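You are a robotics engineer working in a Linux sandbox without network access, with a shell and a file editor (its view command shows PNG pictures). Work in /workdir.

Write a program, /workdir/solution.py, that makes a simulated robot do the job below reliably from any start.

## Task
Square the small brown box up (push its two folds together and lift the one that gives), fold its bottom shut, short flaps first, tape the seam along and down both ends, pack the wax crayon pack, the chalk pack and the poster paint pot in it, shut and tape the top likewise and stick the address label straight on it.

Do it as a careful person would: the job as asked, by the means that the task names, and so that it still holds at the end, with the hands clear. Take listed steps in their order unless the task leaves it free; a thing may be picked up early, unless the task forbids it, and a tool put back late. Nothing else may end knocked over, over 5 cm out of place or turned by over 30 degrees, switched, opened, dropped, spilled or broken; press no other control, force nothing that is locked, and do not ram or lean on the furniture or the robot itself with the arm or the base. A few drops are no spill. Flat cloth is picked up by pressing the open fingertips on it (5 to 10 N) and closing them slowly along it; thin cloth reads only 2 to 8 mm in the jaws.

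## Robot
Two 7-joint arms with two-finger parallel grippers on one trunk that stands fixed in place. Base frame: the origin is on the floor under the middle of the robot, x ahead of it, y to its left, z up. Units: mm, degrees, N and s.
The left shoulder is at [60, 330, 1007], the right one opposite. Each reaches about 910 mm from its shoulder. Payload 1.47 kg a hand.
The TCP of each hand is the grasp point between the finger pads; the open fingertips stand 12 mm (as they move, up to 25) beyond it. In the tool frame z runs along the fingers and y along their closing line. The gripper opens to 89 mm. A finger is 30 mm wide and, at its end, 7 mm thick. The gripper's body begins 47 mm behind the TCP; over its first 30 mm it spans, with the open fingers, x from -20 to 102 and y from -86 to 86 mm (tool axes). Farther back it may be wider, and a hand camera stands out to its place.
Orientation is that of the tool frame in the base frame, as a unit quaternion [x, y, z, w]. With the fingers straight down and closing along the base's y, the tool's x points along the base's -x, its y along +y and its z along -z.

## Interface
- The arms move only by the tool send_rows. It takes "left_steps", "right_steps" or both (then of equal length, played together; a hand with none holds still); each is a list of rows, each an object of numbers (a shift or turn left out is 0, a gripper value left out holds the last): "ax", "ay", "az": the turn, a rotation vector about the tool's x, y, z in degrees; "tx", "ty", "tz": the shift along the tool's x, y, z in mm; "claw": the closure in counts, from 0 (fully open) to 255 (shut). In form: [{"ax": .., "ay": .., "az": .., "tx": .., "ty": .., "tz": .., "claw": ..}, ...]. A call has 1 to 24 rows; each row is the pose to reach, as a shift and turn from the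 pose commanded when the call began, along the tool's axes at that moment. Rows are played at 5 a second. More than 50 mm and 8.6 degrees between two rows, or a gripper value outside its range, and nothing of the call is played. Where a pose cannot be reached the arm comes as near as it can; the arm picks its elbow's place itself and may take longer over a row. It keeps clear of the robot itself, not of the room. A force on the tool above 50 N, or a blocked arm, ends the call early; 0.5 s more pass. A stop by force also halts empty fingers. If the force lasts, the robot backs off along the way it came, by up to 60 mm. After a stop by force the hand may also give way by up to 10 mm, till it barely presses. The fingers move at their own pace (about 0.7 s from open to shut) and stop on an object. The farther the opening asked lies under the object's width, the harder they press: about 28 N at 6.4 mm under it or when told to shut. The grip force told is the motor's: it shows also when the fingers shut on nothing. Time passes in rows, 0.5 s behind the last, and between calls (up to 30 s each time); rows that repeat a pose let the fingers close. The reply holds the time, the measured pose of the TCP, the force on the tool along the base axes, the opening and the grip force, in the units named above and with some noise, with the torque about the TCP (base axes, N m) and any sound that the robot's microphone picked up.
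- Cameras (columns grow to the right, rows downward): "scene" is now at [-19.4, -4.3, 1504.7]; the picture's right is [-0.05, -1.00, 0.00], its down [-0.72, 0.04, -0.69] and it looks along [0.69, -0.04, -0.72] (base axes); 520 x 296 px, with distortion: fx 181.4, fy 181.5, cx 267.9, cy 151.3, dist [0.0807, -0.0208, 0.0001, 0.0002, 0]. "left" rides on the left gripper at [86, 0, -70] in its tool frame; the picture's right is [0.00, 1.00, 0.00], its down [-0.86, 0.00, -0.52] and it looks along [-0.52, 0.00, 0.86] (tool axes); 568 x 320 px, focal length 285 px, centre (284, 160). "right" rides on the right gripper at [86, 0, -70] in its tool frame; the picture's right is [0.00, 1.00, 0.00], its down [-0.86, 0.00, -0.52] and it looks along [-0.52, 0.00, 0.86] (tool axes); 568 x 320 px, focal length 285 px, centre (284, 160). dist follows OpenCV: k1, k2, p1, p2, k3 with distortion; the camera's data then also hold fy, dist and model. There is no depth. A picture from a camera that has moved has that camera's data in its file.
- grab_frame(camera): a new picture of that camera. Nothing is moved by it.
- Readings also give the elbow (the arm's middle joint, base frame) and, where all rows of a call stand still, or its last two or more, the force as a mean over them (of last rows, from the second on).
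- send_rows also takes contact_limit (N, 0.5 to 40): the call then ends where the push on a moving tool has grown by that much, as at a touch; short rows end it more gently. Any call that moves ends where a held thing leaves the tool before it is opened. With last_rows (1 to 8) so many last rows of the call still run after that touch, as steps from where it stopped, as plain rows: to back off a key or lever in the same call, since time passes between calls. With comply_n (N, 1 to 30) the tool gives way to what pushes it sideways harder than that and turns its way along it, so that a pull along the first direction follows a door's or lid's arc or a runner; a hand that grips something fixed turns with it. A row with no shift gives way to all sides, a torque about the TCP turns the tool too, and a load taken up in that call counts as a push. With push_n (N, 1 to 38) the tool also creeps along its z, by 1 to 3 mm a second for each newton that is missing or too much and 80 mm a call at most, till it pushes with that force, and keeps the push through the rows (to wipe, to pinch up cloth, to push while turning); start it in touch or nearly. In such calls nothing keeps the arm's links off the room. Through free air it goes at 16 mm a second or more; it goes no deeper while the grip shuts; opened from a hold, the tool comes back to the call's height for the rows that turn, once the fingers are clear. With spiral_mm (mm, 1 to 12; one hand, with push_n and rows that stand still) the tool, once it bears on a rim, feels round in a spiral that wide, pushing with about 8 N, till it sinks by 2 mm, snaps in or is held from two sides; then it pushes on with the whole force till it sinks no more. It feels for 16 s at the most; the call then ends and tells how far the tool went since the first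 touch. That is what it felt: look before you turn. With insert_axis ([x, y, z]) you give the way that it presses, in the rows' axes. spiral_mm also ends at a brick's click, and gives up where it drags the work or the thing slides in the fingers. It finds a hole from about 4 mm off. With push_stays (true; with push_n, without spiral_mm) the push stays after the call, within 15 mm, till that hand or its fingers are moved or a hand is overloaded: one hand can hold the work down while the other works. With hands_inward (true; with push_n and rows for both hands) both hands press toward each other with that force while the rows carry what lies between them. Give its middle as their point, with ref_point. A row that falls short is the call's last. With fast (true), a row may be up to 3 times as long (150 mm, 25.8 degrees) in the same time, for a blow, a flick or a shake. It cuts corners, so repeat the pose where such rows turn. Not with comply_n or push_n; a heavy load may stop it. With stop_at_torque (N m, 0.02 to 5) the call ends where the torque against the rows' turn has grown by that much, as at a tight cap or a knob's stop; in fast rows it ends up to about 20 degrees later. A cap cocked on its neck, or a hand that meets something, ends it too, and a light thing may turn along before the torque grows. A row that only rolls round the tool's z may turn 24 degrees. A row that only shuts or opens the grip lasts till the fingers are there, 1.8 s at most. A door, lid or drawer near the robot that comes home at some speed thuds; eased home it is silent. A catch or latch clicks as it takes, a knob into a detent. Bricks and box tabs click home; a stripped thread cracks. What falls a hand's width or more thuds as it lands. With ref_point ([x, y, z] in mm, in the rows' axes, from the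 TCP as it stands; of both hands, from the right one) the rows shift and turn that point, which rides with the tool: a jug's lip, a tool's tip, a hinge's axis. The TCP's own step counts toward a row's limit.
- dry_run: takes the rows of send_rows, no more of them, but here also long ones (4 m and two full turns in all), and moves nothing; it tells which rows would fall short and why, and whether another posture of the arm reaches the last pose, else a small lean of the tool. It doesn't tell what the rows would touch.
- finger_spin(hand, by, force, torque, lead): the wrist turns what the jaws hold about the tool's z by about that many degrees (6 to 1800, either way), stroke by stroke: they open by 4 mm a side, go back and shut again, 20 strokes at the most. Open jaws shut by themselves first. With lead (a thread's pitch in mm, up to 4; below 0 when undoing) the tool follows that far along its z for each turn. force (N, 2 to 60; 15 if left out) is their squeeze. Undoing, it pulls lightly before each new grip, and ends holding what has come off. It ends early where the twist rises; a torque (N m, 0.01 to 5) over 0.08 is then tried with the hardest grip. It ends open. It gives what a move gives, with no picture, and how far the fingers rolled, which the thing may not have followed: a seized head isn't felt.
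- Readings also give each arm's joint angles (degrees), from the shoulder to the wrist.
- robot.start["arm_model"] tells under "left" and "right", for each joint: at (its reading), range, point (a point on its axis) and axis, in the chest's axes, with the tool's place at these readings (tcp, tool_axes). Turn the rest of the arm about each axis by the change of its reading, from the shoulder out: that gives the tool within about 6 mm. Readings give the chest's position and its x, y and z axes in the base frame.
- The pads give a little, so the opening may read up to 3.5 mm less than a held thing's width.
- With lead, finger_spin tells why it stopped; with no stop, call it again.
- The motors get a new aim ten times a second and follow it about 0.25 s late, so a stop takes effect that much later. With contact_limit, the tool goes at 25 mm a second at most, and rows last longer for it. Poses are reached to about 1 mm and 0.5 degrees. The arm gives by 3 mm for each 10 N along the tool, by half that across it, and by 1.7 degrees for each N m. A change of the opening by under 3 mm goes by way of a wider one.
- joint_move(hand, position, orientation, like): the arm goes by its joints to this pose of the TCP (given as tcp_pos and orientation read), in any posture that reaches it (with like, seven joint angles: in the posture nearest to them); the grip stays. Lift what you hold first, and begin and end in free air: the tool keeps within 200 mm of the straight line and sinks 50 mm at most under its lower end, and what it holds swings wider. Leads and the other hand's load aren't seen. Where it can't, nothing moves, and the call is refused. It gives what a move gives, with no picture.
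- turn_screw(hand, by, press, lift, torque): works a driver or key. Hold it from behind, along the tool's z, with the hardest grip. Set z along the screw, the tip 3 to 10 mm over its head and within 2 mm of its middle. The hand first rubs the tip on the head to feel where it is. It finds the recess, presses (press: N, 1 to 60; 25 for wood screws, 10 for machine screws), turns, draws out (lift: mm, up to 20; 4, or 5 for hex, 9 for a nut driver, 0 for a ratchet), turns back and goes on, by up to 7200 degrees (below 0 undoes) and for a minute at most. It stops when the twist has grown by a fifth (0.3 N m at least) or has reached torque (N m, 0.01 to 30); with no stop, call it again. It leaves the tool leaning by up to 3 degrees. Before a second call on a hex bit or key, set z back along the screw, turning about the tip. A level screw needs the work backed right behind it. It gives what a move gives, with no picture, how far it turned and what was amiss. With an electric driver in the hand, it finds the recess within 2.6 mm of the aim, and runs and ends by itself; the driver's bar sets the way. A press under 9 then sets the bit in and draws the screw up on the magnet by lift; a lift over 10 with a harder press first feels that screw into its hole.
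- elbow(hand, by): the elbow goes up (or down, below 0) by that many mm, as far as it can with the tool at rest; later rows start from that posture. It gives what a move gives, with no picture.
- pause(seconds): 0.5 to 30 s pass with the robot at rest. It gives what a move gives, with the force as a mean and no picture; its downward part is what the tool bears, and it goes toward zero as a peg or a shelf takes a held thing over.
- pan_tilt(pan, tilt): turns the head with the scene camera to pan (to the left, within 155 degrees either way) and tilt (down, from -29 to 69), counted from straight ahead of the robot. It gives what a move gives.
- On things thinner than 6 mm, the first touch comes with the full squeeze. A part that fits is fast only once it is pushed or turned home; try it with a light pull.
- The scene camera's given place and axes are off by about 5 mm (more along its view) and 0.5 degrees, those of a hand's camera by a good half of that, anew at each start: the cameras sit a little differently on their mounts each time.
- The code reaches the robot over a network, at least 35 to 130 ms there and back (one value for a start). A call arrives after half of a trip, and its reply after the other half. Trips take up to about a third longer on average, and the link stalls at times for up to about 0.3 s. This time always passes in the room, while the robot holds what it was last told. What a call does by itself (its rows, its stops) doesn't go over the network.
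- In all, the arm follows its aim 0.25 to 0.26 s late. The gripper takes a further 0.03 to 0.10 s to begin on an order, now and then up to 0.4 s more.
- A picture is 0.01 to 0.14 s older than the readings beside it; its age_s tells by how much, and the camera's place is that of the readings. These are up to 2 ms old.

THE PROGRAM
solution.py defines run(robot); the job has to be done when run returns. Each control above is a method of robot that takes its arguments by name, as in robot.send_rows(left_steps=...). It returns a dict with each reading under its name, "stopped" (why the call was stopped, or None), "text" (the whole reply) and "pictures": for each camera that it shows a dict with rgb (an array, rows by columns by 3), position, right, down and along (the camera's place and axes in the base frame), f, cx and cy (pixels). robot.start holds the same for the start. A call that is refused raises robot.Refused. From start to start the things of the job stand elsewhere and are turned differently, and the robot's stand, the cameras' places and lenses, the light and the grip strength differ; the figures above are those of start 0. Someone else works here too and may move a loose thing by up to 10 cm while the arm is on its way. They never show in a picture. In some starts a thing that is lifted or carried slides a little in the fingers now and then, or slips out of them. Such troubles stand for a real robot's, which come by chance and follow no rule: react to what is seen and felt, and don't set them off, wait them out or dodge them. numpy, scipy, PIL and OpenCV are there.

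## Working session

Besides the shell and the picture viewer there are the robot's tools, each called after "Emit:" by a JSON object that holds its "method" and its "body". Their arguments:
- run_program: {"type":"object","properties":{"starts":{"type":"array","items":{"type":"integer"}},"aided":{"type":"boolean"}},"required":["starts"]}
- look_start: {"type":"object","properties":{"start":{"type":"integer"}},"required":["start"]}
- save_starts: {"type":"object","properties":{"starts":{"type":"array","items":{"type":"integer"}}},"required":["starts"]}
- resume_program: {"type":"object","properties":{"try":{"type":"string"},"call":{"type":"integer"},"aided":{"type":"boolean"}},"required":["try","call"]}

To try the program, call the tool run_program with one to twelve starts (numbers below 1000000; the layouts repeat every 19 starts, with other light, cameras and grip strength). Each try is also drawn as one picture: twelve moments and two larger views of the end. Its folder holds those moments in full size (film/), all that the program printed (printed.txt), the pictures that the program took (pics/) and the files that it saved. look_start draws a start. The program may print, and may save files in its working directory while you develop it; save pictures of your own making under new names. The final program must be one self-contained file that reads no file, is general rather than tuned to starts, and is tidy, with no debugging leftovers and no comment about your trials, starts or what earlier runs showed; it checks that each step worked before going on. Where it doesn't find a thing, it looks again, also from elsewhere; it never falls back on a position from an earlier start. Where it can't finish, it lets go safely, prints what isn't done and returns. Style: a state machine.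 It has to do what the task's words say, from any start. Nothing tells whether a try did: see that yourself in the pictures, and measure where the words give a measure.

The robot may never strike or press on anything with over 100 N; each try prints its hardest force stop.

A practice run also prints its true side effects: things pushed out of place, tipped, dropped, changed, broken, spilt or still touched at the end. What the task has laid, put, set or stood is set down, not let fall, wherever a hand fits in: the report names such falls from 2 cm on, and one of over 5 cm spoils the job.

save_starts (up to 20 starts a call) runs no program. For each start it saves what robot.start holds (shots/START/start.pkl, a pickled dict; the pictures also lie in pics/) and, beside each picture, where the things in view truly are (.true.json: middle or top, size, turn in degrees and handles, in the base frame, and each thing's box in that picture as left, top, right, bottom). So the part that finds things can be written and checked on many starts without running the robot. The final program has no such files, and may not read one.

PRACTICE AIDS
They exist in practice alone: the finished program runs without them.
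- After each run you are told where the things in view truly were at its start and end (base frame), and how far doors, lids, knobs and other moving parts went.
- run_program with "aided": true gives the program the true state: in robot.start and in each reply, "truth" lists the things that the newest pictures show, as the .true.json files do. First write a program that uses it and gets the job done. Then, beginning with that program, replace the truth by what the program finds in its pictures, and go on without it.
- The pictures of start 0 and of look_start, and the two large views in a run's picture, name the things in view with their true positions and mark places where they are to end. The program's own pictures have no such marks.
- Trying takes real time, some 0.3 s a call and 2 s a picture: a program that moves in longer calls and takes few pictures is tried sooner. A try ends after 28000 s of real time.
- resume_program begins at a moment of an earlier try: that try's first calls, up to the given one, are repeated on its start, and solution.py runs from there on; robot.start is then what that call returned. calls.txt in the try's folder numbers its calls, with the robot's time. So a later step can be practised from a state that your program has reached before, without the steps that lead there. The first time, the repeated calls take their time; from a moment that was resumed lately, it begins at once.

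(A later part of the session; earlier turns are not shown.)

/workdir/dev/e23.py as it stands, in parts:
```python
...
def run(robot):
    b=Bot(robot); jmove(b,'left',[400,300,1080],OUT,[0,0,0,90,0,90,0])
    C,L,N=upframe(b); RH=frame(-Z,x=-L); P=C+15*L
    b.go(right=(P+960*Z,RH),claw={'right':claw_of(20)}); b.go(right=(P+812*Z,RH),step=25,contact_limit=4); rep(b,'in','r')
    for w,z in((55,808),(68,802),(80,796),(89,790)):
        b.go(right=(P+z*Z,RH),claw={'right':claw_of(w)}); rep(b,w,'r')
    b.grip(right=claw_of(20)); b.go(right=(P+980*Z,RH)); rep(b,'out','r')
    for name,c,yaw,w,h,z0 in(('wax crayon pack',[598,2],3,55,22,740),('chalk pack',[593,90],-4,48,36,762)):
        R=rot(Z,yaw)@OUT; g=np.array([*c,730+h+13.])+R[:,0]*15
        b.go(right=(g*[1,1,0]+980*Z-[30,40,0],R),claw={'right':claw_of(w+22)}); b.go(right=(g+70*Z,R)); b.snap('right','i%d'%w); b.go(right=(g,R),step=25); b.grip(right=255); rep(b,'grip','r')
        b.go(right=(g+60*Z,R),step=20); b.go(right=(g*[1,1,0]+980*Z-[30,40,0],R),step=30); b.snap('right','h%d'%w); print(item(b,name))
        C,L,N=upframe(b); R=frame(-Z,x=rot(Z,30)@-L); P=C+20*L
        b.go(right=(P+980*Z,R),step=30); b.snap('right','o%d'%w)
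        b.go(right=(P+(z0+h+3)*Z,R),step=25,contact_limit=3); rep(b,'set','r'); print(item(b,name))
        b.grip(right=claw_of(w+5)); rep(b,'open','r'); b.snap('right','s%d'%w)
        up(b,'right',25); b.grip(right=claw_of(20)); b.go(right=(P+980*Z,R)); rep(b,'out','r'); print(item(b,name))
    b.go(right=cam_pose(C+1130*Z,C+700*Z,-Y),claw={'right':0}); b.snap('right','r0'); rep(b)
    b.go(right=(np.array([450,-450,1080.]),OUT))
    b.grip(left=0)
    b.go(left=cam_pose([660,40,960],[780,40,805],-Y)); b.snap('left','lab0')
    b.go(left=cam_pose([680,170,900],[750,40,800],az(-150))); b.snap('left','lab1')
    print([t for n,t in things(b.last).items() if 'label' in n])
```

```bash
cd /workdir; cat > src/a_geometry.py <<'E'
"""Square up, tape, fill, shut and label a small cardboard box with two arms.

The job is a state machine (class Job). Arms moves the hands, Eyes finds the things in the
pictures of the two hand cameras. Units: mm, degrees and N, in the robot's base frame.
"""
import itertools
import re
from dataclasses import dataclass, field, replace
from typing import NamedTuple

import cv2
import numpy as np
from scipy.optimize import least_squares
from scipy.spatial.transform import Rotation

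HANDS = ("left", "right")
X, Y, Z = np.eye(3)


class Trouble(Exception):
    """A step did not work out."""


def need(condition, complaint):
    if not condition:
        raise Trouble(complaint)


# ---------------------------------------------------------------- geometry

def sin(angle):
    return np.sin(np.radians(angle))


def cos(angle):
    return np.cos(np.radians(angle))


def wrap(angle, period=360.0):
    return (angle + period / 2) % period - period / 2


def norm(vector):
    return float(np.linalg.norm(vector))


def unit(vector):
    return np.asarray(vector, float) / norm(vector)


def heading(angle):
    return np.array([cos(angle), sin(angle), 0.0])


def bearing(vector):
    return float(np.degrees(np.arctan2(vector[1], vector[0])))


def at_height(point, z):
    return np.array([point[0], point[1], z], float)


def turn(axis, angle):
    return Rotation.from_rotvec(unit(axis) * np.radians(angle)).as_matrix()


def frame(z, x):
    """Tool axes: fingers along z, the camera's side as near to x as can be."""
    z = unit(z)
    x = unit(x - z * (x @ z))
    return np.column_stack([x, np.cross(z, x), z])


def upright(angle, tilt=0.0):
    """Fingers down, the camera toward the heading, the fingers tilted that way too."""
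    return frame(-Z, heading(angle)) @ turn(Y, tilt)


class Pose(NamedTuple):
    p: np.ndarray
    R: np.ndarray

    def shifted(self, shift):
        return Pose(self.p + shift, self.R)

    def backed(self, distance):
        return self.shifted(-distance * self.R[:, 2])

    def at_height(self, z):
        return Pose(at_height(self.p, z), self.R)

    def turn_to(self, other):
        return Rotation.from_matrix(self.R.T @ other.R).as_rotvec(degrees=True)

    def toward(self, other, share):
        part = Rotation.from_rotvec(share * self.turn_to(other), degrees=True).as_matrix()
        return Pose(self.p + share * (other.p - self.p), self.R @ part)


# ---------------------------------------------------------------- the robot's shape

FULL_OPENING = 89.0
SHOULDERS = {"left": np.array([60.0, 330.0, 1007.0]), "right": np.array([60.0, -330.0, 1007.0])}
EASY_SPAN = 622.0
CAMERA_PLACE = np.array([86.0, 0.0, -70.0])
CAMERA_AXES = np.column_stack([Y, unit([-0.856, 0, -0.517]), unit([-0.517, 0, 0.856])])


def span(hand, pose):
    """The shortest distance from shoulder to wrist centre with which the arm gets to the pose."""
    offset = pose.backed(247).p - SHOULDERS[hand]
    along = offset @ pose.R[:, 2]
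    return float(np.hypot(np.sqrt(offset @ offset - along ** 2) - 76, along))


def finger_length(opening):
    """How far the fingertips stand beyond the TCP."""
    return float(np.sqrt(57 ** 2 - (opening / 2 - 7) ** 2) - 30.6)


def hand_blocks(opening):
    """The hand as blocks in its tool frame, each given by two opposite corners."""
    tip, half = finger_length(opening), opening / 2
    knuckle = np.interp(opening, [0, 53, FULL_OPENING], [52, 75, 88])
    finger = np.array([[(-15, half, tip - 44), (15, half + 6.5, tip)],
                       [(-10, half + 6.5, tip - 46), (10, half + 13, tip - 10)],
                       [(-14, half + 8, tip - 62), (14, (half + 18 + knuckle) / 2, tip - 46)],
                       [(-14, 10, tip - 88), (14, knuckle, tip - 62)]])
    rest = np.array([[(-22, -52, -100), (32, 52, -47)], [(-55, -20, -120), (-22, 20, -82)],
                     [(75, -22, -98), (112, 22, -66)], [(-44, -48, -300), (44, 48, -100)]])
    return np.concatenate([finger, finger * [1, -1, 1], rest])


def hand_points(opening):
    """Points all over the hand, in its tool frame."""
    points = []
    for low, high in hand_blocks(opening):
        counts = np.minimum(np.abs(high - low) // 14 + 2, 7).astype(int)
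        points += itertools.product(*map(np.linspace, low, high, counts))
    return np.array(points)


def fingertips_at(point, R, opening=0.0):
    """The pose with the middle between the fingertips at the point."""
    return Pose(np.asarray(point, float), R).backed(finger_length(opening))


def touching(point, R, direction):
    """The pose in which the shut fingertips, pushing along the direction, touch the point."""
    side = np.tanh(12 * (R.T @ direction))
    corners = np.array([[15, 6.5, 26], [10, 13, 16]]) * [side[0], side[1], 1]
    return Pose(point - R @ corners[np.argmax(corners @ R.T @ direction)], R)


def looking(eye, target, angle):
    """The pose in which the hand's camera, on the hand's side toward the heading, faces a target."""
    along = unit(np.subtract(target, eye))
    right = heading(angle - 90)
    right = unit(right - along * (right @ along))
    R = np.column_stack([right, np.cross(along, right), along]) @ CAMERA_AXES.T
    return Pose(eye - R @ CAMERA_PLACE, R)


# ---------------------------------------------------------------- the things

CARD = 3.5                              # thickness of the cardboard
FLAP = 76.0                             # from a flap's crease to its edge
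HALF_LENGTH, HALF_WIDTH = 111.75, 76.75  # from the box's middle to the middles of its walls
TUBE = 253.0                            # from flap edge to flap edge
SHUT_HEIGHT = 105.0                     # of the box with both sides shut
FLOOR = 8.0                             # thickness of the shut bottom
MAT = 2.0                               # thickness of the mat
CRAYONS, CHALK, POT = "wax crayon pack", "chalk pack", "poster paint pot"
LABEL, FEEDER = "address label", "label feeder"
SIZES = {CRAYONS: (95, 55, 22), CHALK: (86, 48, 36), POT: (48, 48, 56),
         LABEL: (164, 70, 75), FEEDER: (118, 120, 75)}


@dataclass
class Thing:
    """A block on the table: the middle of its foot, the heading of its length, its size."""
    name: str
    foot: np.ndarray
    angle: float
    size: tuple

    @property
    def top(self):
        return self.foot + self.size[2] * Z

    def distance(self, points):
        half = np.array(self.size) / 2
        outside = np.abs((points - self.foot - half[2] * Z) @ turn(Z, self.angle)) - half
        if self.name == POT:
            outside[:, :2] = [[0, -np.inf]] + (np.hypot(*(outside + half)[:, :2].T) - half[0])[:, None]
        gaps = np.linalg.norm(np.maximum(outside, 0), axis=1) + np.minimum(outside.max(axis=1), 0)
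        return float(gaps.min())


@dataclass
class Tube:
    """The box on its side: its left fold, the heading of its folds, and how far it is opened."""
    fold: np.ndarray
    angle: float
    opened: float = 2.0

    @property
    def right(self):
        return heading(self.angle - 90)

    @property
    def middle(self):
        return self.fold + 187 * self.right


@dataclass
class Box:
    """The standing box. Its seam runs along `along`, from the far end to the near end.

    The upper flaps are "far" and "near" (short), "left" and "right" (long); 90 degrees is shut.
    """
    foot: np.ndarray
    angle: float
    bottom_up: bool
    shear: float = 0.0
    flaps: dict = field(default_factory=lambda: dict.fromkeys(("far", "near", "left", "right"), 0.0))

    @property
    def along(self):
        return heading(self.angle + 90)

    @property
    def across(self):
        return heading(self.angle)

    @property
    def height(self):
        return SHUT_HEIGHT + (74 if self.bottom_up else 0)

    def point(self, along=0.0, across=0.0, up=0.0):
        """A point given from the middle of the shut upper face."""
        return self.foot + along * self.along + across * self.across + (self.height + up) * Z

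    def crease(self, flap, offset=0.0):
        """A point on the flap's crease, and the level direction in which the flap shuts."""
        if flap in ("far", "near"):
            side = 1 if flap == "near" else -1
            shift = offset * heading(self.angle + self.shear)
            return self.point(side * HALF_LENGTH, 0, -6) + shift, -side * self.along
        side = 1 if flap == "left" else -1
        return self.point(offset, side * HALF_WIDTH * cos(self.shear), -2), -side * self.across

    def on_flap(self, flap, folded, radius, offset=0.0):
        """A point on the flap's outer face, and the directions out along the flap and into it."""
        crease, inward = self.crease(flap, offset)
        out = inward * sin(folded) + Z * cos(folded)
        into = inward * cos(folded) - Z * sin(folded)
        return crease + radius * out - CARD / 2 * into, out, into

    def leaning(self, along, across, camera):
        """Fingers down, the wrist leaning by these angles, the camera toward a direction."""
        lean = np.tan(np.radians([along, across]))
        return frame(-Z - lean[0] * self.along - lean[1] * self.across, camera)

    def block(self):
        return Thing("box", self.foot, self.angle + 90, (245, 185, self.height + FLAP))


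@dataclass
class Gun:
    """The tape gun on its side: its roller's middle and the heading from handle to roller."""
    roller: np.ndarray
    angle: float

    def point(self, ahead, aside, up=0.0):
        return self.roller + turn(Z, self.angle) @ [ahead, aside, up]

    def blocks(self):
        return [Thing("gun", self.point(-104, 59, -29), self.angle, (104, 104, 60)),
                Thing("gun", self.point(-135, 20, -29), self.angle, (310, 70, 50))]
E
cat > src/b_arms.py <<'E'


# ---------------------------------------------------------------- moving

class Arms:
    """Moves the hands through poses of the base frame and keeps the newest readings."""

    ROWS = 24

    def __init__(self, robot):
        self.robot = robot
        self.readings = dict(robot.start)
        self.aim = {hand: self.pose(hand) for hand in HANDS}
        self.carrying = set()
        self.heard = []

    def call(self, control, **arguments):
        try:
            reply = getattr(self.robot, control)(**arguments)
        except self.robot.Refused as refusal:
            raise Trouble(f"{control} was refused: {refusal}") from refusal
        self.readings.update(reply)
        for sounds in re.findall(r"heard: (.*)", reply.get("text", "")):
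            self.heard += re.findall(r"\w+", sounds)
        return reply

    def pose(self, hand):
        R = Rotation.from_quat(self.readings[hand + "_orientation"]).as_matrix()
        return Pose(np.array(self.readings[hand + "_tcp_pos"], float), R)

    def force(self, hand):
        return np.array(self.readings[hand + "_contact_force"], float)

    def opening(self, hand):
        return float(self.readings[hand + "_gripper_width"])

    def picture(self, hand):
        return self.call("grab_frame", camera=hand)["pictures"][hand]

    def rest(self, seconds=0.5):
        self.call("pause", seconds=seconds)

    def move(self, left=None, right=None, openings=None, step=40.0, swing=7.5, gently=False,
             touch=None, loaded=False):
        """Go straight through the poses (one or a list for each hand); True if a touch ended it.

        openings gives a hand one opening, or one for each of its poses. A loaded move goes on
        from the pose last aimed at, and so keeps the push that the hand has.
        """
        goals = {hand: [poses] if isinstance(poses, Pose) else list(poses)
                 for hand, poses in zip(HANDS, (left, right)) if poses is not None}
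        if not loaded:
            self.aim.update({hand: self.pose(hand) for hand in goals})
        stages = []
        for i in range(max(map(len, goals.values()))):
            stage = {}
            for hand, poses in goals.items():
                wanted = np.atleast_1d((openings or {}).get(hand, np.nan))
                stage[hand] = poses[min(i, len(poses) - 1)], wanted[min(i, len(wanted) - 1)]
            stages.append(stage)
        options = {"contact_limit": touch} if touch else {}
        rows, hitches = self.rows_through(stages, step, swing, gently), 0
        while rows:
            reply = self.send(rows[:self.ROWS], **options)
            why = reply["stopped"] or ""
            if not why and "out of reach" not in reply["text"]:
                self.aim.update({hand: pose for hand, (pose, _) in rows[:self.ROWS][-1].items()})
                rows = rows[self.ROWS:]
                continue
            self.aim.update({hand: self.pose(hand) for hand in goals})
            if "as much as" in why:
                return True
            self.excuse(why, reply["text"], hitches)
            hitches += 1
            done = int(re.search(r"row (\d+)", why or reply["text"]).group(1))
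            rows = self.rows_through(rows[min(done, len(rows) - 1):], step, swing, False)
        return False

    def excuse(self, why, text, hitches):
        """Let a move go on after a stop that did no harm."""
        if not why:
            short = re.search(r"short by ([\d.]+) mm and ([\d.]+) degrees", text)
            need(short and float(short.group(1)) < 12 and float(short.group(2)) < 5 and hitches < 3,
                 "a pose was out of reach")
            return
        need("left the tool" in why and hitches < 3, why.split(";")[0])
        for hand in self.carrying:
            need(f"{hand} hand" not in why or self.opening(hand) > 2, f"the {hand} hand lost its load")

    def rows_through(self, stages, step, swing, gently):
        """Cut the way through the stages into rows."""
        rows, start = [], dict(self.aim)
        for stage in stages:
            length = max(max(norm(pose.p - start[hand].p) / step, norm(start[hand].turn_to(pose)) / swing)
                         for hand, (pose, _) in stage.items())
            count = max(1, int(np.ceil(length * (np.pi / 2 if gently else 1))))
            for share in np.arange(1, count + 1) / count:
                share = (1 - cos(180 * share)) / 2 if gently else share
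                rows.append({hand: (start[hand].toward(pose, share), opening)
                             for hand, (pose, opening) in stage.items()})
            start = {hand: pose for hand, (pose, _) in stage.items()}
        return rows

    def send(self, rows, **options):
        for hand in rows[0]:
            aim, steps = self.aim[hand], []
            for pose, opening in (row[hand] for row in rows):
                values = [*(aim.R.T @ (pose.p - aim.p)), *aim.turn_to(pose)]
                steps.append(dict(zip(("tx", "ty", "tz", "ax", "ay", "az"), map(float, values))))
                if not np.isnan(opening):
                    steps[-1]["claw"] = float(np.clip(255 * (1 - opening / FULL_OPENING), 0, 255))
            options[hand + "_steps"] = steps
        return self.call("send_rows", **options)

    def go(self, hand, poses, opening=np.nan, **options):
        """Move one hand."""
        return self.move(**{hand: poses}, openings={hand: opening}, **options)

    def shift(self, hand, shift, **options):
        return self.go(hand, self.pose(hand).shifted(shift), **options)

    def grip(self, hand, opening):
        """Set the fingers (0 squeezes) and tell the opening they came to."""
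        self.carrying.discard(hand)
        self.go(hand, self.aim[hand], opening, loaded=True)
        return self.opening(hand)

    def press(self, hand, force, rows=8):
        """Push down with this force, and go on pushing till the hand is moved."""
        down = [float(value) for value in -self.aim[hand].R[2]]
        self.send([{hand: (self.aim[hand], np.nan)}] * rows, push_n=force, insert_axis=down, push_stays=True)
        self.aim[hand] = self.pose(hand)

    def swing(self, hand, pose, joints):
        """Go by the joints to a pose in free air, in the posture nearest to these joint angles."""
        reply = self.call("joint_move", hand=hand, position=[float(value) for value in pose.p],
                          orientation=[float(value) for value in Rotation.from_matrix(pose.R).as_quat()],
                          like=list(joints))
        self.aim[hand] = self.pose(hand)
        need(not reply["stopped"] and norm(self.aim[hand].p - pose.p) < 15, f"the {hand} arm was held up")
E
```

```text
(no output)
```

```bash
cd /workdir; python - <<'E'
import re
s=open('src/a_geometry.py').read()
old=s[s.index('def touching('):s.index('def looking(')]
new='''def touching(point, R, direction):
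    """The pose in which the shut fingertips, pushing along the direction, meet a face at the point."""
    x, y, z = np.abs(R.T @ direction)
    lead = max(15 * x + 6.5 * y, 10 * x + 13 * y - 10 * z)
    return fingertips_at(point - lead * direction, R)


'''
s=s.replace(old,new)
s=s.replace('''# ---------------------------------------------------------------- the things
''','''def within_reach(hand, pose):
    """The pose, drawn toward the shoulder as far as the arm needs."""
    inward = unit(at_height(SHOULDERS[hand] - pose.p, 0))
    return next(nearer for nearer in (pose.shifted(step * inward) for step in range(0, 900, 5))
                if span(hand, nearer) < EASY_SPAN)


def view_from_above(hand, target, height, angle):
    """A view of the target from that far above it, as nearly straight down as the arm can."""
    inward = unit(at_height(SHOULDERS[hand] - target, 0))
    views = (looking(target + height * Z + step * inward, target, angle) for step in range(0, 900, 15))
    return next(view for view in views if span(hand, view) < EASY_SPAN)


# ---------------------------------------------------------------- the things
''')
s=s.replace("LABEL: (164, 70, 75), FEEDER","LABEL: (164, 70, 0), FEEDER")
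open('src/a_geometry.py','w').write(s)
E
cat > src/d_job.py <<'E'


# ---------------------------------------------------------------- the job

HOME = {"left": Pose(np.array([480.0, 230.0, 1040.0]), upright(0)),
        "right": Pose(np.array([480.0, -470.0, 1050.0]), upright(0))}
PLAIN_POSTURE = (0, 0, 0, 90, 0, 90, 0)
PINCH_POSTURE = (90, 38, -48, 145, -100, 63, 90)
TURNING_POSTURE = (-6, 90, 69, 124, 167, 88, -73)
LABEL_POSTURE = (45, 47, -8, 111, -137, 70, -100)
WORK_X, WORK_Y, WORK_ANGLE = 625.0, (-270.0, -160.0), 56.0   # where both arms get at all of the box
GOODS = (CRAYONS, CHALK, POT)


class Job:
    """The state machine: each state does one step, checks it and names the next state."""

    def __init__(self, arms, eyes):
        self.arms, self.eyes = arms, eyes
        self.tube = self.box = self.gun = self.gun_grasp = self.work_place = None
        self.things = {}
        self.packed = []

    def run(self):
        state = "survey"
        while state:
            state = getattr(self, state)()

    # ---- helpers

    def look(self, *hands):
        return [self.eyes.picture(self.arms, hand) for hand in hands]

    def go_home(self, *hands):
        self.arms.move(**{hand: HOME[hand] for hand in hands})

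    def box_view(self, hand):
        box = self.box
        if hand == "left":
            return looking(box.point(260, 0, 230), box.point(20, 0, -40), box.angle - 90)
        return looking(box.point(0, -200, 280), box.point(0, 0, -50), box.angle - 180)

    def observe_box(self, *hands):
        """Take these hands to their views of the box, and measure it anew."""
        self.arms.move(**{hand: self.box_view(hand) for hand in hands}, gently=True,
                       openings=dict.fromkeys(hands, FULL_OPENING))
        self.box = self.eyes.box(self.look(*hands), self.box)
        return self.box

    def obstacles(self, but=None):
        things = [thing for name, thing in self.things.items() if name != but]
        return things + self.gun.blocks() + ([self.box.block()] if self.box else [])

    def room(self, pose, opening, but=None, load=np.empty((0, 3))):
        """How far the hand in this pose, with a load's points, stays from the things around."""
        points = np.vstack([hand_points(opening), load]) @ pose.R.T + pose.p
        return min(thing.distance(points) for thing in self.obstacles(but))

    # ---- states

    def survey(self):
        """Look the table over from several sides, which also calibrates the hand cameras."""
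        arms = self.arms
        for hand in ("right", "left"):
            arms.swing(hand, HOME[hand], PLAIN_POSTURE)
        arms.move(left=looking([660, 120, 1200], [660, 120, 0], 0), gently=True,
                  right=looking([660, -400, 1230], [660, -400, 0], 0), openings=dict.fromkeys(HANDS, FULL_OPENING))
        pictures = self.look("right", "left")
        middle = self.eyes.mat_middle(pictures)
        for hand, sides in (("right", ((75, 0, 400), (0, 0, 0), (-75, 0, 450))), ("left", ((-70, 280, 420), (0, 0, 0), (80, 260, 400)))):
            for angle, aside, height in sides:
                if not height:
                    arms.go(hand, arms.pose(hand)._replace(R=upright(0, 20)))
                    continue
                eye = at_height(middle, middle[2] + height) + aside * Y - 50 * X
                arms.go(hand, within_reach(hand, looking(eye, middle + aside / 4 * Y, angle)), gently=True)
                pictures += self.look(hand)
            self.go_home(hand)
        self.tube, self.gun, self.things = self.eyes.survey(pictures)
        self.work_place = np.array([WORK_X, np.clip(self.tube.middle[1] + 28, *WORK_Y), self.tube.fold[2]])
        return "square_up"

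    def fold_fingers(self):
        """Both hands' poses on the mat, just outside the two folds of the flat box."""
        tube = self.tube
        axes, away = turn(Z, tube.angle), heading(tube.angle)
        lefts = [fingertips_at(tube.fold - 15 * tube.right + shift * away + 8 * Z,
                               axes @ turn(Y, -pitch) @ turn(X, -10) @ upright(0))
                 for pitch in (28, 34, 40, 46) for shift in (5, -15, 25)]
        lefts = [pose for pose in lefts if span("left", pose.shifted(60 * Z)) < EASY_SPAN] or lefts[-3:]
        R = axes @ turn(X, -9) @ upright(-90)
        rights = [Pose(tube.fold + 385 * tube.right + shift * away - R @ [-15, 0, 26], R) for shift in (-8, -25, 12)]
        return [max(poses, key=lambda pose: min(self.room(pose, 0), 12)) for poses in (lefts, rights)]

    def square_up(self):
        """Push the two folds of the flat box together and lift the right one, which gives."""
        arms = self.arms
        left, right = self.fold_fingers()
        arms.move(left=within_reach("left", left.shifted(150 * Z)), right=right.shifted(170 * Z), gently=True)
        self.tube = tube = self.eyes.tube(self.look("right", "left"), self.tube)
        left, right = self.fold_fingers()
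        arms.move(left=[within_reach("left", left.shifted(110 * Z)), left.shifted(60 * Z), left.shifted(22 * Z)],
                  right=[right.shifted(110 * Z), right.shifted(60 * Z), right.shifted(22 * Z)],
                  openings=dict.fromkeys(HANDS, 0))
        for hand, pose in zip(HANDS, (left, right)):
            need(arms.go(hand, pose.shifted(-12 * Z), touch=3), "a finger found no mat")
            need(arms.pose(hand).p[2] < pose.p[2] + 4.5, "a finger came down on the box")
        left = arms.pose("left").shifted(0.5 * Z + 12 * tube.right)
        right = arms.pose("right").shifted(1.5 * Z)
        arms.move(left=left, right=right)
        need(arms.go("right", right.shifted(-40 * tube.right), touch=3), "the fingers did not meet the folds")
        right = arms.pose("right")

        def lifted(angle, squeeze, higher=0):
            return right.shifted((150 * sin(angle) + higher) * Z - (150 * (1 - cos(angle)) + squeeze) * tube.right)

        arms.go("right", lifted(0, 26), step=8, loaded=True)
        need(arms.force("right") @ tube.right > 7, "the folds slipped from the fingers")
        arms.go("right", [lifted(2, 30), lifted(4, 32), lifted(8, 32), lifted(12, 30)], step=3, loaded=True)
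        arms.go("right", [lifted(20, 18, -3), lifted(30, 14, -3), lifted(45, 11, -3)], step=8, loaded=True)
        swivel = min(0.0, 2 - tube.angle)
        pivot = tube.middle

        def swivelled(pose, share=1.0):
            R = turn(Z, swivel * share)
            return Pose(pivot + R @ (pose.p - pivot), R @ pose.R)

        if swivel:
            shares = np.linspace(0, 1, 6)[1:]
            arms.move(left=[swivelled(left, share) for share in shares], step=8, loaded=True,
                      right=[swivelled(lifted(45, 11, -3), share) for share in shares])
        arcs = [(60, 11, -3), (72, 11, -3), (62, -4, 5), (50, -18, 5), (40, -32, 5)]
        arms.go("right", [swivelled(lifted(*arc)) for arc in arcs], step=10, loaded=True)
        tube = Tube(swivelled(Pose(tube.fold, np.eye(3))).p, tube.angle + swivel, 47.0)
        arms.move(left=swivelled(left).shifted(-10 * tube.right + 50 * Z), step=20,
                  right=arms.pose("right").shifted(20 * tube.right + 80 * Z))
        arms.move(left=[arms.pose("left").backed(130), HOME["left"]], openings=dict.fromkeys(HANDS, FULL_OPENING),
                  right=[arms.pose("right").at_height(1000),
                         view_from_above("right", tube.middle - 30 * tube.right, 450, tube.angle)], gently=True)
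        self.tube = self.eyes.tube(self.look("right"), tube)
        need(self.tube.opened > 25, "the box stayed flat")
        return "stand_up"

    @staticmethod
    def tube_section(opened):
        """The corners of the box's section and the pinch of its upper flap, from its left fold."""
        wall = np.array([0, -150 * cos(opened), 150 * sin(opened)])
        corners = np.array([0 * Y, -224 * Y, wall, wall - 224 * Y])
        R = np.column_stack([-Y, -Z, X]) @ turn(Y, 30) @ turn(Z, 180)
        return corners, Pose(wall + [10 - TUBE / 2, -70, CARD / 2], R)

    def stand_up(self):
        """Bend the box past square so that it stays open, and stand it with its bottom up."""
        arms, tube = self.arms, self.tube

        def holding(fold, axes, opened):
            pinch = self.tube_section(opened)[1]
            return Pose(fold + axes @ pinch.p, axes @ pinch.R)

        start = tube.fold + CARD * Z
        pinch = holding(start, turn(Z, tube.angle), tube.opened)
        self.go_home("right")
        arms.swing("right", pinch.backed(90).at_height(1020), PINCH_POSTURE)
        arms.go("right", pinch.backed(70), 55, gently=True)
        arms.go("right", pinch, step=20)
        need(1.5 < arms.grip("right", 0) < 7, "the fingers missed the flap")
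        arms.carrying.add("right")
        fold = np.array([660, tube.middle[1] + 40, start[2] + 1])
        arms.go("right", [holding(start + share * (fold - start) + 2 * Z,
                                  turn(Z, tube.angle * (1 - share)) @ turn(X, -64 * share), tube.opened)
                          for share in np.linspace(0, 1, 9)[1:]], step=20, swing=5)
        bends = [(60, 58), (75, 50), (100, 37), (118, 27), (132, 19), (118, 27), (100, 37), (79, 48)]
        arms.go("right", [holding(fold - 2 * Z, turn(X, -roll), opened) for opened, roll in bends],
                step=12, swing=5, loaded=True)

        corners = self.tube_section(79)[0]
        middle = corners.mean(axis=0)
        corners = np.vstack([corners + TUBE / 2 * X, corners - TUBE / 2 * X]) - middle
        start = fold + turn(X, -48) @ middle

        def carried(share, height):
            axes = turn(Z, WORK_ANGLE * share) @ turn(Y, 90 * share) @ turn(X, -48 * (1 - share))
            z = self.work_place[2] + height - (corners @ axes.T)[:, 2].min()
            return holding(at_height(start + share * (self.work_place - start), z) - axes @ middle, axes, 79)

        arms.go("right", [carried(share, 30) for share in np.linspace(0, 1, 11)] + [carried(1, 12)], step=20, swing=5)
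        need(arms.go("right", carried(1, -10), touch=3), "the box did not come to stand")
        arms.grip("right", 40)
        arms.go("right", arms.pose("right").backed(65), step=20)
        self.box = Box(self.work_place, WORK_ANGLE, bottom_up=True, shear=-11.0)
        return "fold_short_flaps"

    def fold_short_flaps(self):
        """Push both short flaps in at once; the open right hand then holds both down."""
        arms = self.arms
        box = self.observe_box(*HANDS)

        def pushing(flap, folded, radius, lean):
            offset, camera = (15, -box.along) if flap == "near" else (-36, -box.across)
            point, _, into = box.on_flap(flap, max(folded, box.flaps[flap] - 16), radius, offset)
            return touching(point, box.leaning(lean, 0, camera), into)

        left = [pushing("near", folded, radius, 62) for folded, radius in
                ((-90, 56), (10, 56), (30, 56), (50, 55), (70, 54), (85, 52), (102, 50))]
        right = [pushing("far", folded, radius, lean) for folded, radius, lean in
                 ((-90, 56, 8), (10, 56, 8), (30, 57, 4), (50, 58, 0), (70, 59, 0), (83, 60, 0), (92, 60, 0))]
        arms.move(left=left[0].backed(45), right=within_reach("right", right[0].shifted(55 * Z)),
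                  openings=dict.fromkeys(HANDS, 0))
        arms.move(left=left[0], right=[right[0].shifted(25 * Z), right[0]], step=20)
        need(not arms.move(left=left[1:], right=right[1:], step=8, touch=20), "a short flap jammed")
        need(min(arms.force(hand)[2] for hand in HANDS) > 0.5, "a short flap slipped from the finger")
        R, openings = right[-1].R, np.linspace(0, FULL_OPENING, 9)[1:]
        arms.go("right", [fingertips_at(box.point(-52 * (1 - opening / FULL_OPENING), -36, -6), R, opening)
                          for opening in openings], openings, step=20, loaded=True)
        hold = arms.aim["right"]
        arms.go("left", left[-1].backed(60).shifted(20 * Z), step=15)
        arms.go("right", [hold.shifted(-18 * Z), hold.shifted(-7 * Z)], step=6, loaded=True)
        self.box = replace(box, shear=0.0, flaps={**box.flaps, "far": 97.0, "near": 97.0})
        box = self.observe_box("left")
        need(min(box.flaps["far"], box.flaps["near"]) > 80, "a short flap sprang up")
        return "fold_long_flaps"

    def fold_long_flaps(self):
        """The left hand rolls one long flap over the short ones, the right one folds the other."""
        arms, box = self.arms, self.box

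        def rolling(folded, lift=0.0):
            point, out, into = box.on_flap("left", folded, 58, HALF_LENGTH - 16)
            return Pose(point + (CARD / 2 - lift) * into, frame(-box.along * cos(20) - out * sin(20), out))

        def straddling(folded, inward=22.0):
            point = box.on_flap("right", folded, 55)[0]
            return fingertips_at(point + inward * box.across, upright(box.angle - 90), 44)

        pinch = rolling(box.flaps["left"])
        arms.go("left", pinch.backed(70), 45)
        arms.go("left", pinch, step=25)
        need(1.5 < arms.grip("left", 0) < 7, "the fingers missed the long flap")
        arms.go("left", [rolling(folded) for folded in (15, 30, 45, 60, 75)], step=8, loaded=True)

        start = box.flaps["right"]
        arms.shift("right", 110 * Z - 10 * box.across, step=20)
        arms.go("right", straddling(start, 0).shifted(55 * Z), 44)
        arms.go("right", straddling(start, 0), step=15)
        need(not arms.go("right", [straddling(folded) for folded in (start, 15, 30, 45, 60, 73)], step=8, touch=20),
             "a long flap jammed")
        arms.go("left", rolling(75, 3), 10, loaded=True)
        arms.go("left", rolling(75, 3).backed(60), step=10, loaded=True)
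        arms.go("right", straddling(89), step=5, loaded=True)
        arms.press("right", 10)

        hold = fingertips_at(box.point(82, 0, 12), box.leaning(55, 0, -box.along), 50)
        arms.go("left", [hold.shifted(40 * Z + 40 * box.along), hold.shifted(25 * Z)], 50)
        arms.go("left", hold.shifted(3 * Z), step=10)
        arms.press("left", 20)
        arms.shift("right", 60 * Z, step=20)
        self.box = replace(box, flaps=dict.fromkeys(box.flaps, 90.0))
        box = self.observe_box("right")
        need(min(box.flaps.values()) > 82, "the flaps do not lie flat")
        return "take_gun"

    def gun_hand(self, roller, axes):
        """The hand's pose for a pose of the gun."""
        return Pose(roller + axes @ self.gun_grasp.p, axes @ self.gun_grasp.R)

    def gun_at_rest(self, up=0.0, roll=0.0):
        """The hand's pose for the gun at its place, lifted and rolled about its length."""
        pose = self.gun_hand(self.gun.roller, turn(Z, self.gun.angle))
        return Pose(pose.p + up * Z, turn(heading(self.gun.angle), roll) @ pose.R)

    def gun_on_box(self, along, up, tilt):
        """The hand's pose for the roller's middle over the seam, the gun tilted forward."""
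        box = self.box
        ahead = -Z * cos(tilt) - box.along * sin(tilt)
        axes = np.column_stack([ahead, np.cross(ahead, box.across), -box.across])
        return self.gun_hand(box.point(along, 0, up), axes)

    def gun_way(self):
        """From just over the gun's place up to free air beside the box."""
        return [within_reach("right", self.gun_at_rest(70, 15)),
                Pose(np.array([610.0, -500.0, 1040.0]), self.gun_at_rest(0, 70).R)]

    def take_gun(self):
        """Take the tape gun by the front of its handle."""
        arms = self.arms
        view = view_from_above("right", self.gun.point(-130, 30), 320, self.gun.angle)
        arms.go("right", [Pose(HOME["right"].p + 100 * X, upright(-60)), view], gently=True)
        for final in (False, True):
            self.gun = self.eyes.gun(self.look("right"), self.gun)
            for tilt in (0, 10, 20, 30, 40):
                self.gun_grasp = Pose(np.array([-178, 33, 1 + min(tilt, 20) / 6]), upright(0, tilt))
                if span("right", self.gun_at_rest(25)) < EASY_SPAN:
                    break
            if not final:
                arms.go("right", within_reach("right", self.gun_at_rest().backed(110)), gently=True)
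        grasp = self.gun_at_rest()
        arms.go("right", grasp.backed(55), 44)
        need(not arms.go("right", grasp, touch=10), "the fingers came down on the gun")
        need(18 < arms.grip("right", 0) < 26, "the fingers missed the gun's handle")
        arms.carrying.add("right")
        low, high = self.gun_way()
        arms.go("right", [self.gun_at_rest(25, 4), low], step=10, swing=3)
        arms.go("right", high, step=25, swing=6, gently=True)
        return "tape"

    def roller_place(self):
        """Where the roller is, along the seam and over the box's upper face."""
        pose = self.arms.pose("right")
        offset = pose.p - pose.R @ self.gun_grasp.R.T @ self.gun_grasp.p - self.box.point()
        return offset @ self.box.along, offset[2]

    def tape(self):
        """Run the tape up the far end, along the seam and down the near end, and cut it."""
        arms, at = self.arms, self.gun_on_box
        arms.go("right", [at(-150, 30, 5), at(-142, -55, -15)], step=25, swing=6, gently=True)
        need(arms.go("right", at(-108, -55, -15), touch=2), "the roller did not meet the box")
        wall = self.roller_place()[0]
        self.box = box = replace(self.box, foot=self.box.foot + (wall + 125.3) * self.box.along)
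        arms.heard.clear()
        corner = [at(-121.3 + 10 * (1 - cos(angle)), 14 * sin(angle) + 2, -10) for angle in (30, 60, 90)]
        arms.go("right", [at(-121.3, -55, -15), at(-121.3, -5, -15), *corner, at(-98, 17, -5)], step=5, loaded=True)
        need(arms.go("right", at(-98, 2, -5), touch=2.5, loaded=True), "the roller did not meet the seam")
        self.gun_grasp = self.gun_grasp.shifted((12 - self.roller_place()[1]) * -X)
        arms.go("right", [at(-90, 9, -5), at(0, 9, -5)], step=6, loaded=True)
        need("rip" in arms.heard, "the tape did not take on the box")

        hold = touching(box.point(25, 58), box.leaning(35, 30, heading(box.angle - 56)), -Z)
        arms.shift("left", 30 * Z, step=15)
        arms.go("left", [hold.shifted(45 * Z + 70 * box.along + 20 * box.across), hold.shifted(25 * Z)], 0)
        arms.go("left", hold.shifted(4 * Z), step=10)
        arms.press("left", 18)

        corner = [at(113.5 + 11 * sin(angle), 11 * cos(angle) - 1, 55 + angle / 6) for angle in (0, 30, 60, 90)]
        arms.go("right", [at(40, 10, 10), at(70, 10.5, 30), at(108, 10.5, 50)], step=8, loaded=True)
        arms.go("right", corner + [at(124.5, -8, 70)], step=4, loaded=True)
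        end = 124.5
        for down in (-20, -38, -56):
            end += np.clip(arms.force("right") @ box.along - 3, -3, 3) / 2
            arms.go("right", at(end, down, 70), step=5, loaded=True)
        arms.heard.clear()
        for tilt in (55, 48, 44, 40, 36, 32, 28):
            blade = 26.1 * cos(tilt) - 11.3 * sin(tilt)
            arms.go("right", at(end + max(0, blade - 12), -56, tilt), step=8, swing=3, loaded=True)
            if "snap" in arms.heard:
                break
        arms.go("right", at(152, -56, tilt), step=6, loaded=True)
        arms.go("right", [at(165, 40, 30), at(0, 80, 10)], step=20)
        need("snap" in arms.heard, "the tape was not cut")
        return "put_gun_back"

    def put_gun_back(self):
        arms = self.arms
        arms.shift("left", 40 * Z + 10 * self.box.across, step=15)
        low, high = self.gun_way()
        arms.go("right", [high, low], step=25, swing=6, gently=True)
        arms.go("right", [self.gun_at_rest(25, 4), self.gun_at_rest(8)], step=10, swing=3)
        need(arms.go("right", self.gun_at_rest(-10), touch=6), "the gun did not come to rest")
        arms.grip("right", 44)
        arms.go("right", [arms.pose("right").backed(70), Pose(HOME["right"].p + 100 * X, upright(-60))])
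        box = self.observe_box(*HANDS)
        need(min(box.flaps.values()) > 80, "the tape does not hold the flaps")
        return "turn_over" if box.bottom_up else "take_label"

    def turn_over(self):
        """Pinch one of the flaps that the box stands on, and turn the box onto its bottom."""
        arms, box = self.arms, self.box
        goal = Box(self.work_place + 15 * heading(WORK_ANGLE + 90), WORK_ANGLE, bottom_up=False)

        def turned(angle):
            share = np.clip((angle - 30) / 120, 0, 1)
            R = turn(Z, share * (goal.angle - box.angle)) @ turn(box.along, angle)
            middle = box.foot + share * (goal.foot - box.foot) + (90 + 45 * np.sqrt(abs(sin(angle)))) * Z
            return Pose(middle + R @ (100 * box.along - HALF_WIDTH * box.across - 71 * Z), R @ frame(-box.along, -Z))

        pinch = turned(0)
        hold = fingertips_at(box.point(-10), upright(box.angle - 180), FULL_OPENING)
        aside = np.array([430.0, 60.0, 1000.0])
        arms.go("left", arms.pose("left")._replace(p=aside + 40 * Z))
        arms.swing("left", Pose(aside, pinch.R), TURNING_POSTURE)
        arms.go("right", [hold.shifted(60 * Z), hold.shifted(3 * Z)], step=25)
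        arms.press("right", 25)
        arms.go("left", [pinch.backed(110).shifted(130 * Z), pinch.backed(90), pinch.backed(42)], 26, step=30)
        need(not arms.go("left", pinch, step=5, touch=20), "the fingers did not get round the flap")
        need(1.5 < arms.grip("left", 0) < 7, "the fingers missed the flap")
        arms.carrying.add("left")
        arms.shift("right", 30 * Z, step=20)
        arms.go("right", Pose(HOME["right"].p + [60, -40, 0], upright(-80)))
        arms.go("left", [turned(angle) for angle in (2, 6, *range(15, 166, 15), 172)], step=15)
        arms.go("left", turned(180).shifted(12 * Z), step=8)
        need(arms.go("left", turned(180).shifted(-10 * Z), touch=3), "the box did not come to stand")
        arms.grip("left", 18)
        arms.go("left", arms.pose("left").backed(70), step=10)
        arms.go("left", [arms.pose("left").backed(40).shifted(100 * Z), Pose(aside, turned(180).R)])
        arms.swing("left", HOME["left"], PLAIN_POSTURE)
        self.box = replace(goal, foot=self.work_place, flaps={**goal.flaps, "near": 17.0})
        self.observe_box("right")
        return "spread_flaps"

    def spread_flaps(self):
        """Open the hand inside the box, which bends the long flaps out of its way."""
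        arms, box = self.arms, self.box

        def inside(up):
            return Pose(box.point(15, 0, up), upright(box.angle - 90))

        arms.go("right", inside(130), 20)
        need(not arms.go("right", inside(-25), touch=5), "the hand did not get into the box")
        for opening, up in ((55, -29), (68, -35), (80, -41), (FULL_OPENING, -47)):
            arms.go("right", inside(up), opening, loaded=True)
        arms.grip("right", 20)
        arms.go("right", inside(140))
        self.observe_box("right")
        return "fetch"

    # ---- packing

    def grasps(self, good, hand):
        """The ways in which the hand can take the good, best first, each as (room, pose)."""
        angles = np.arange(0, 360, 15) if good.name == POT else good.angle + np.array([0, 180])
        ahead = bearing(good.foot - SHOULDERS[hand])
        ways = []
        for angle, tilt in itertools.product(angles, (0,) if hand == "right" else (0, 15, -15, 30, -30, 45)):
            twist = abs(wrap(angle - ahead))
            lowest = good.foot[2] + 5 + 24 * cos(tilt) + 15 * abs(sin(tilt))
            pose = Pose(at_height(good.foot, max(lowest, good.top[2] - 2)), upright(angle, tilt))
            if hand == "right" and good.name != POT:
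                pose = pose.shifted(25 * heading(angle)).at_height(max(pose.p[2], good.foot[2] + 33))
            if twist < 130 and max(span(hand, pose), span(hand, pose.backed(80))) < EASY_SPAN + 6:
                room = min(self.room(pose.backed(back), good.size[1] + 22, good.name) for back in (0, 40))
                ways.append((min(room, 20) - 0.15 * abs(tilt) - 0.03 * twist, room, pose))
        return [(room, pose) for _, room, pose in sorted(ways, key=lambda way: -way[0])]

    def best_grasp(self, good):
        """The right hand's grasp if it has one with room enough, else the left hand's."""
        ways = [(hand, *way) for hand in ("right", "left") for way in self.grasps(good, hand)[:1]]
        need(ways, f"the {good.name} is out of reach")
        hand, _, pose = max(ways, key=lambda way: min(way[1], 6))
        return hand, pose

    def outline(self, good, pose):
        """Points on the good in the tool frame of a hand that holds it in this pose."""
        grid = np.array(list(itertools.product(np.linspace(-0.5, 0.5, 5), (-0.5, 0, 0.5), (0, 0.5, 1))))
        return (good.foot + grid * good.size @ turn(Z, good.angle).T - pose.p) @ pose.R

    def turn_hand(self, hand, goal, height):
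        """Go to the goal at a safe height, the hand turning by way of straight ahead."""
        start = self.arms.pose(hand)
        ahead = bearing(goal.p - SHOULDERS[hand])
        twists = [wrap(bearing(pose.R[:, 1]) + 90 - ahead) for pose in (start, goal)]
        middle = Pose((start.p + goal.p) / 2, upright(ahead + np.mean(twists)))
        way = [start, middle, goal] if abs(twists[0] - twists[1]) > 90 else [start, goal]
        way = [within_reach(hand, pose.at_height(max(height, pose.p[2]))) for pose in way]
        self.arms.go(hand, way + [goal], step=35, gently=True)

    def fetch(self):
        """Take up the next good; the left hand passes on what the right one cannot reach."""
        arms = self.arms
        name = GOODS[len(self.packed)]
        for _ in range(4):
            good = self.things[name]
            hand, grasp = self.best_grasp(good)
            other = HANDS[hand == "left"]
            if other == "left":
                self.turn_hand(other, HOME[other], 900)
            arms.grip(hand, FULL_OPENING)
            self.turn_hand(hand, within_reach(hand, grasp.backed(110)), 980 if hand == "right" else 900)
            self.things[name] = self.eyes.thing(self.look(hand), good)
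            good, was = self.things[name], good
            if norm(good.foot - was.foot) < 15 and self.best_grasp(good)[0] == hand:
                break
        else:
            raise Trouble(f"the {name} does not stay in place")
        grasp = min((pose for _, pose in self.grasps(good, hand)), key=lambda pose: norm(grasp.turn_to(pose)))
        arms.go(hand, grasp.backed(45), good.size[1] + 22)
        need(not arms.go(hand, grasp, touch=8), f"the fingers came down on the {name}")
        need(abs(arms.grip(hand, 0) + 1.5 - good.size[1]) < 5, f"the fingers missed the {name}")
        arms.carrying.add(hand)
        load = self.outline(good, grasp)
        sidesteps = [0 * X] + [45 * heading(angle) for angle in range(90, 271, 45)]
        sidestep = max(sidesteps, key=lambda step: min(12, *(
            self.room(grasp.shifted(step + up * Z), good.size[1], name, load) for up in (10, 35, 60, 85))))
        arms.go(hand, [grasp.shifted(8 * Z), grasp.shifted(sidestep + 10 * Z),
                       within_reach(hand, grasp.shifted(sidestep + 80 * Z))], step=20)
        self.grasp = grasp
        return "pack" if hand == "right" else "pass_on"

    def pass_on(self):
        """The left hand sets its good down on a free spot that the right hand reaches."""
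        arms, grasp = self.arms, self.grasp
        good = self.things[GOODS[len(self.packed)]]
        load, choices = self.outline(good, grasp), []
        facing = bearing(grasp.R[:, 1]) + 90
        for x, y, angle in itertools.product((50, 80, 110), range(-60, 161, 20), range(-90, 61, 30)):
            foot = np.array([self.eyes.mat_front + x, y, good.foot[2]])
            R = turn(Z, angle - facing)
            pose = Pose(foot + R @ (grasp.p - good.foot), R @ grasp.R)
            if span("left", pose.backed(60)) < EASY_SPAN:
                room = self.room(pose, good.size[1] + 14, good.name, load)
                moved = replace(good, foot=foot, angle=good.angle + angle - facing)
                reach = span("right", Pose(foot + 140 * Z, upright(0)))
                choices.append((min(room, 25) - 0.3 * max(0, reach - 590) - 0.02 * abs(angle), room, pose, moved))
        choices.sort(key=lambda choice: -choice[0])
        spot = next(((pose, moved) for _, room, pose, moved in choices
                     if room > 8 and any(room > 10 for room, _ in self.grasps(moved, "right")[:1])), None)
        need(spot, f"there is no free spot for the {good.name}")
        pose, moved = spot
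        self.turn_hand("left", within_reach("left", pose.shifted(100 * Z)), 885)
        arms.go("left", pose.shifted(12 * Z), step=25)
        need(arms.go("left", pose.shifted(-12 * Z), touch=3), f"the {good.name} did not come to rest")
        arms.grip("left", good.size[1] + 14)
        self.things[good.name] = moved
        arms.go("left", arms.pose("left").backed(70), step=25)
        return "fetch"

    def pack(self):
        """Set the good down in the box: the packs on each other, the pot beside them."""
        arms, box = self.arms, self.box
        good = self.things[GOODS[len(self.packed)]]
        held = self.grasp.p[2] - good.foot[2]
        if good.name == POT:
            R, base, way = upright(box.angle + 60), 0, [(-40, 150), (-47, 60), (-47, 0)]
        else:
            R, way = upright(box.angle - 60), [(-5, 150), (-5, 63), (8, 28), (20, -2)]
            base = sum(SIZES[name][2] for name in self.packed)
        poses = [Pose(box.point(along, 0, up), R) for along, up in way]
        rest = poses[-1].at_height(box.foot[2] + FLOOR + base + held)
        self.turn_hand("right", poses[0], 985)
        arms.go("right", poses[0].shifted(-20 * Z), step=20)
        need(arms.go("right", poses[1:] + [rest.shifted(-10 * Z)], touch=4), f"the {good.name} found no rest")
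        need(arms.pose("right").p[2] < rest.p[2] + 10, f"the {good.name} did not go down into the box")
        arms.grip("right", good.size[1] + 5)
        self.packed.append(self.things.pop(good.name).name)
        arms.shift("right", (good.size[2] - held + 32) * Z, step=15)
        arms.grip("right", 20)
        arms.go("right", poses[::-1], step=25)
        self.turn_hand("right", self.box_view("right"), 985)
        self.observe_box("right")
        return "fetch" if len(self.packed) < len(GOODS) else "fold_short_flaps"

    # ---- the label

    @staticmethod
    def edgewise(point, angle, dip):
        """Fingers one over the other, pointing along the heading and dipped."""
        return Pose(point, frame(heading(angle) * cos(dip) - Z * sin(dip), heading(angle + 90)))

    def take_label(self):
        """Pinch the label's overhanging end and lift it off the feeder."""
        arms, label = self.arms, self.things[LABEL]
        self.go_home("left")
        arms.go("left", view_from_above("left", label.foot, 260, label.angle), gently=True)
        label = self.eyes.thing(self.look("left"), label)
        self.go_home("left")
        end = label.foot - 82 * heading(label.angle)

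        def near(back, up, dip):
            return self.edgewise(end - back * heading(label.angle) + up * Z, label.angle, dip)

        arms.swing("left", self.edgewise(np.array([620.0, 170.0, 980.0]), 0, 0), LABEL_POSTURE)
        arms.go("left", [near(70, 150, 0), near(60, 55, 0), near(31, 17, 15)], 20)
        need(not arms.go("left", near(8, 4, 15), touch=8), "the fingers met the feeder")
        arms.grip("left", 0)
        arms.go("left", near(16, 55, 15), step=10)
        arms.go("left", near(60, 190, 0), step=15)
        return "stick_label"

    def stick_label(self):
        """Lay the label along one long flap, from its free end on, and press it down."""
        arms = self.arms
        box = self.observe_box("right")
        way = [self.edgewise(box.point(along, 39, up), box.angle - 90, dip) for along, up, dip in
               ((60, 140, 0), (60, 100, 0), (68, 70, 5), (78, 45, 12), (86, 25, 20), (88, 20, 25))]
        arms.move(left=way[0], right=looking(box.point(0, -200, 130), box.point(0, 39, 30), box.angle - 180),
                  step=20, gently=True)
        self.look("right")
        arms.go("left", way[1:], step=6)

        def press(along):
            pose = fingertips_at(box.point(along, 38), upright(box.angle - 180), 70)
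            arms.go("right", pose.shifted(45 * Z), 70)
            arms.go("right", pose.shifted(4 * Z), step=15)
            arms.press("right", 12, rows=6)

        press(-20)
        arms.go("left", way[-1].shifted(4 * Z), 10)
        arms.go("left", way[-1].shifted(4 * Z + 60 * box.along), step=5)
        arms.go("left", way[-1].shifted(60 * Z + 120 * box.along), step=20)
        for along in (35, -38):
            arms.shift("right", 25 * Z, step=20)
            press(along)
        arms.shift("right", 60 * Z, step=20)
        self.observe_box("right")
        self.go_home("right")
        return None


def run(robot):
    job = Job(Arms(robot), Eyes())
    job.run()
E
```

```text
(no output)
```

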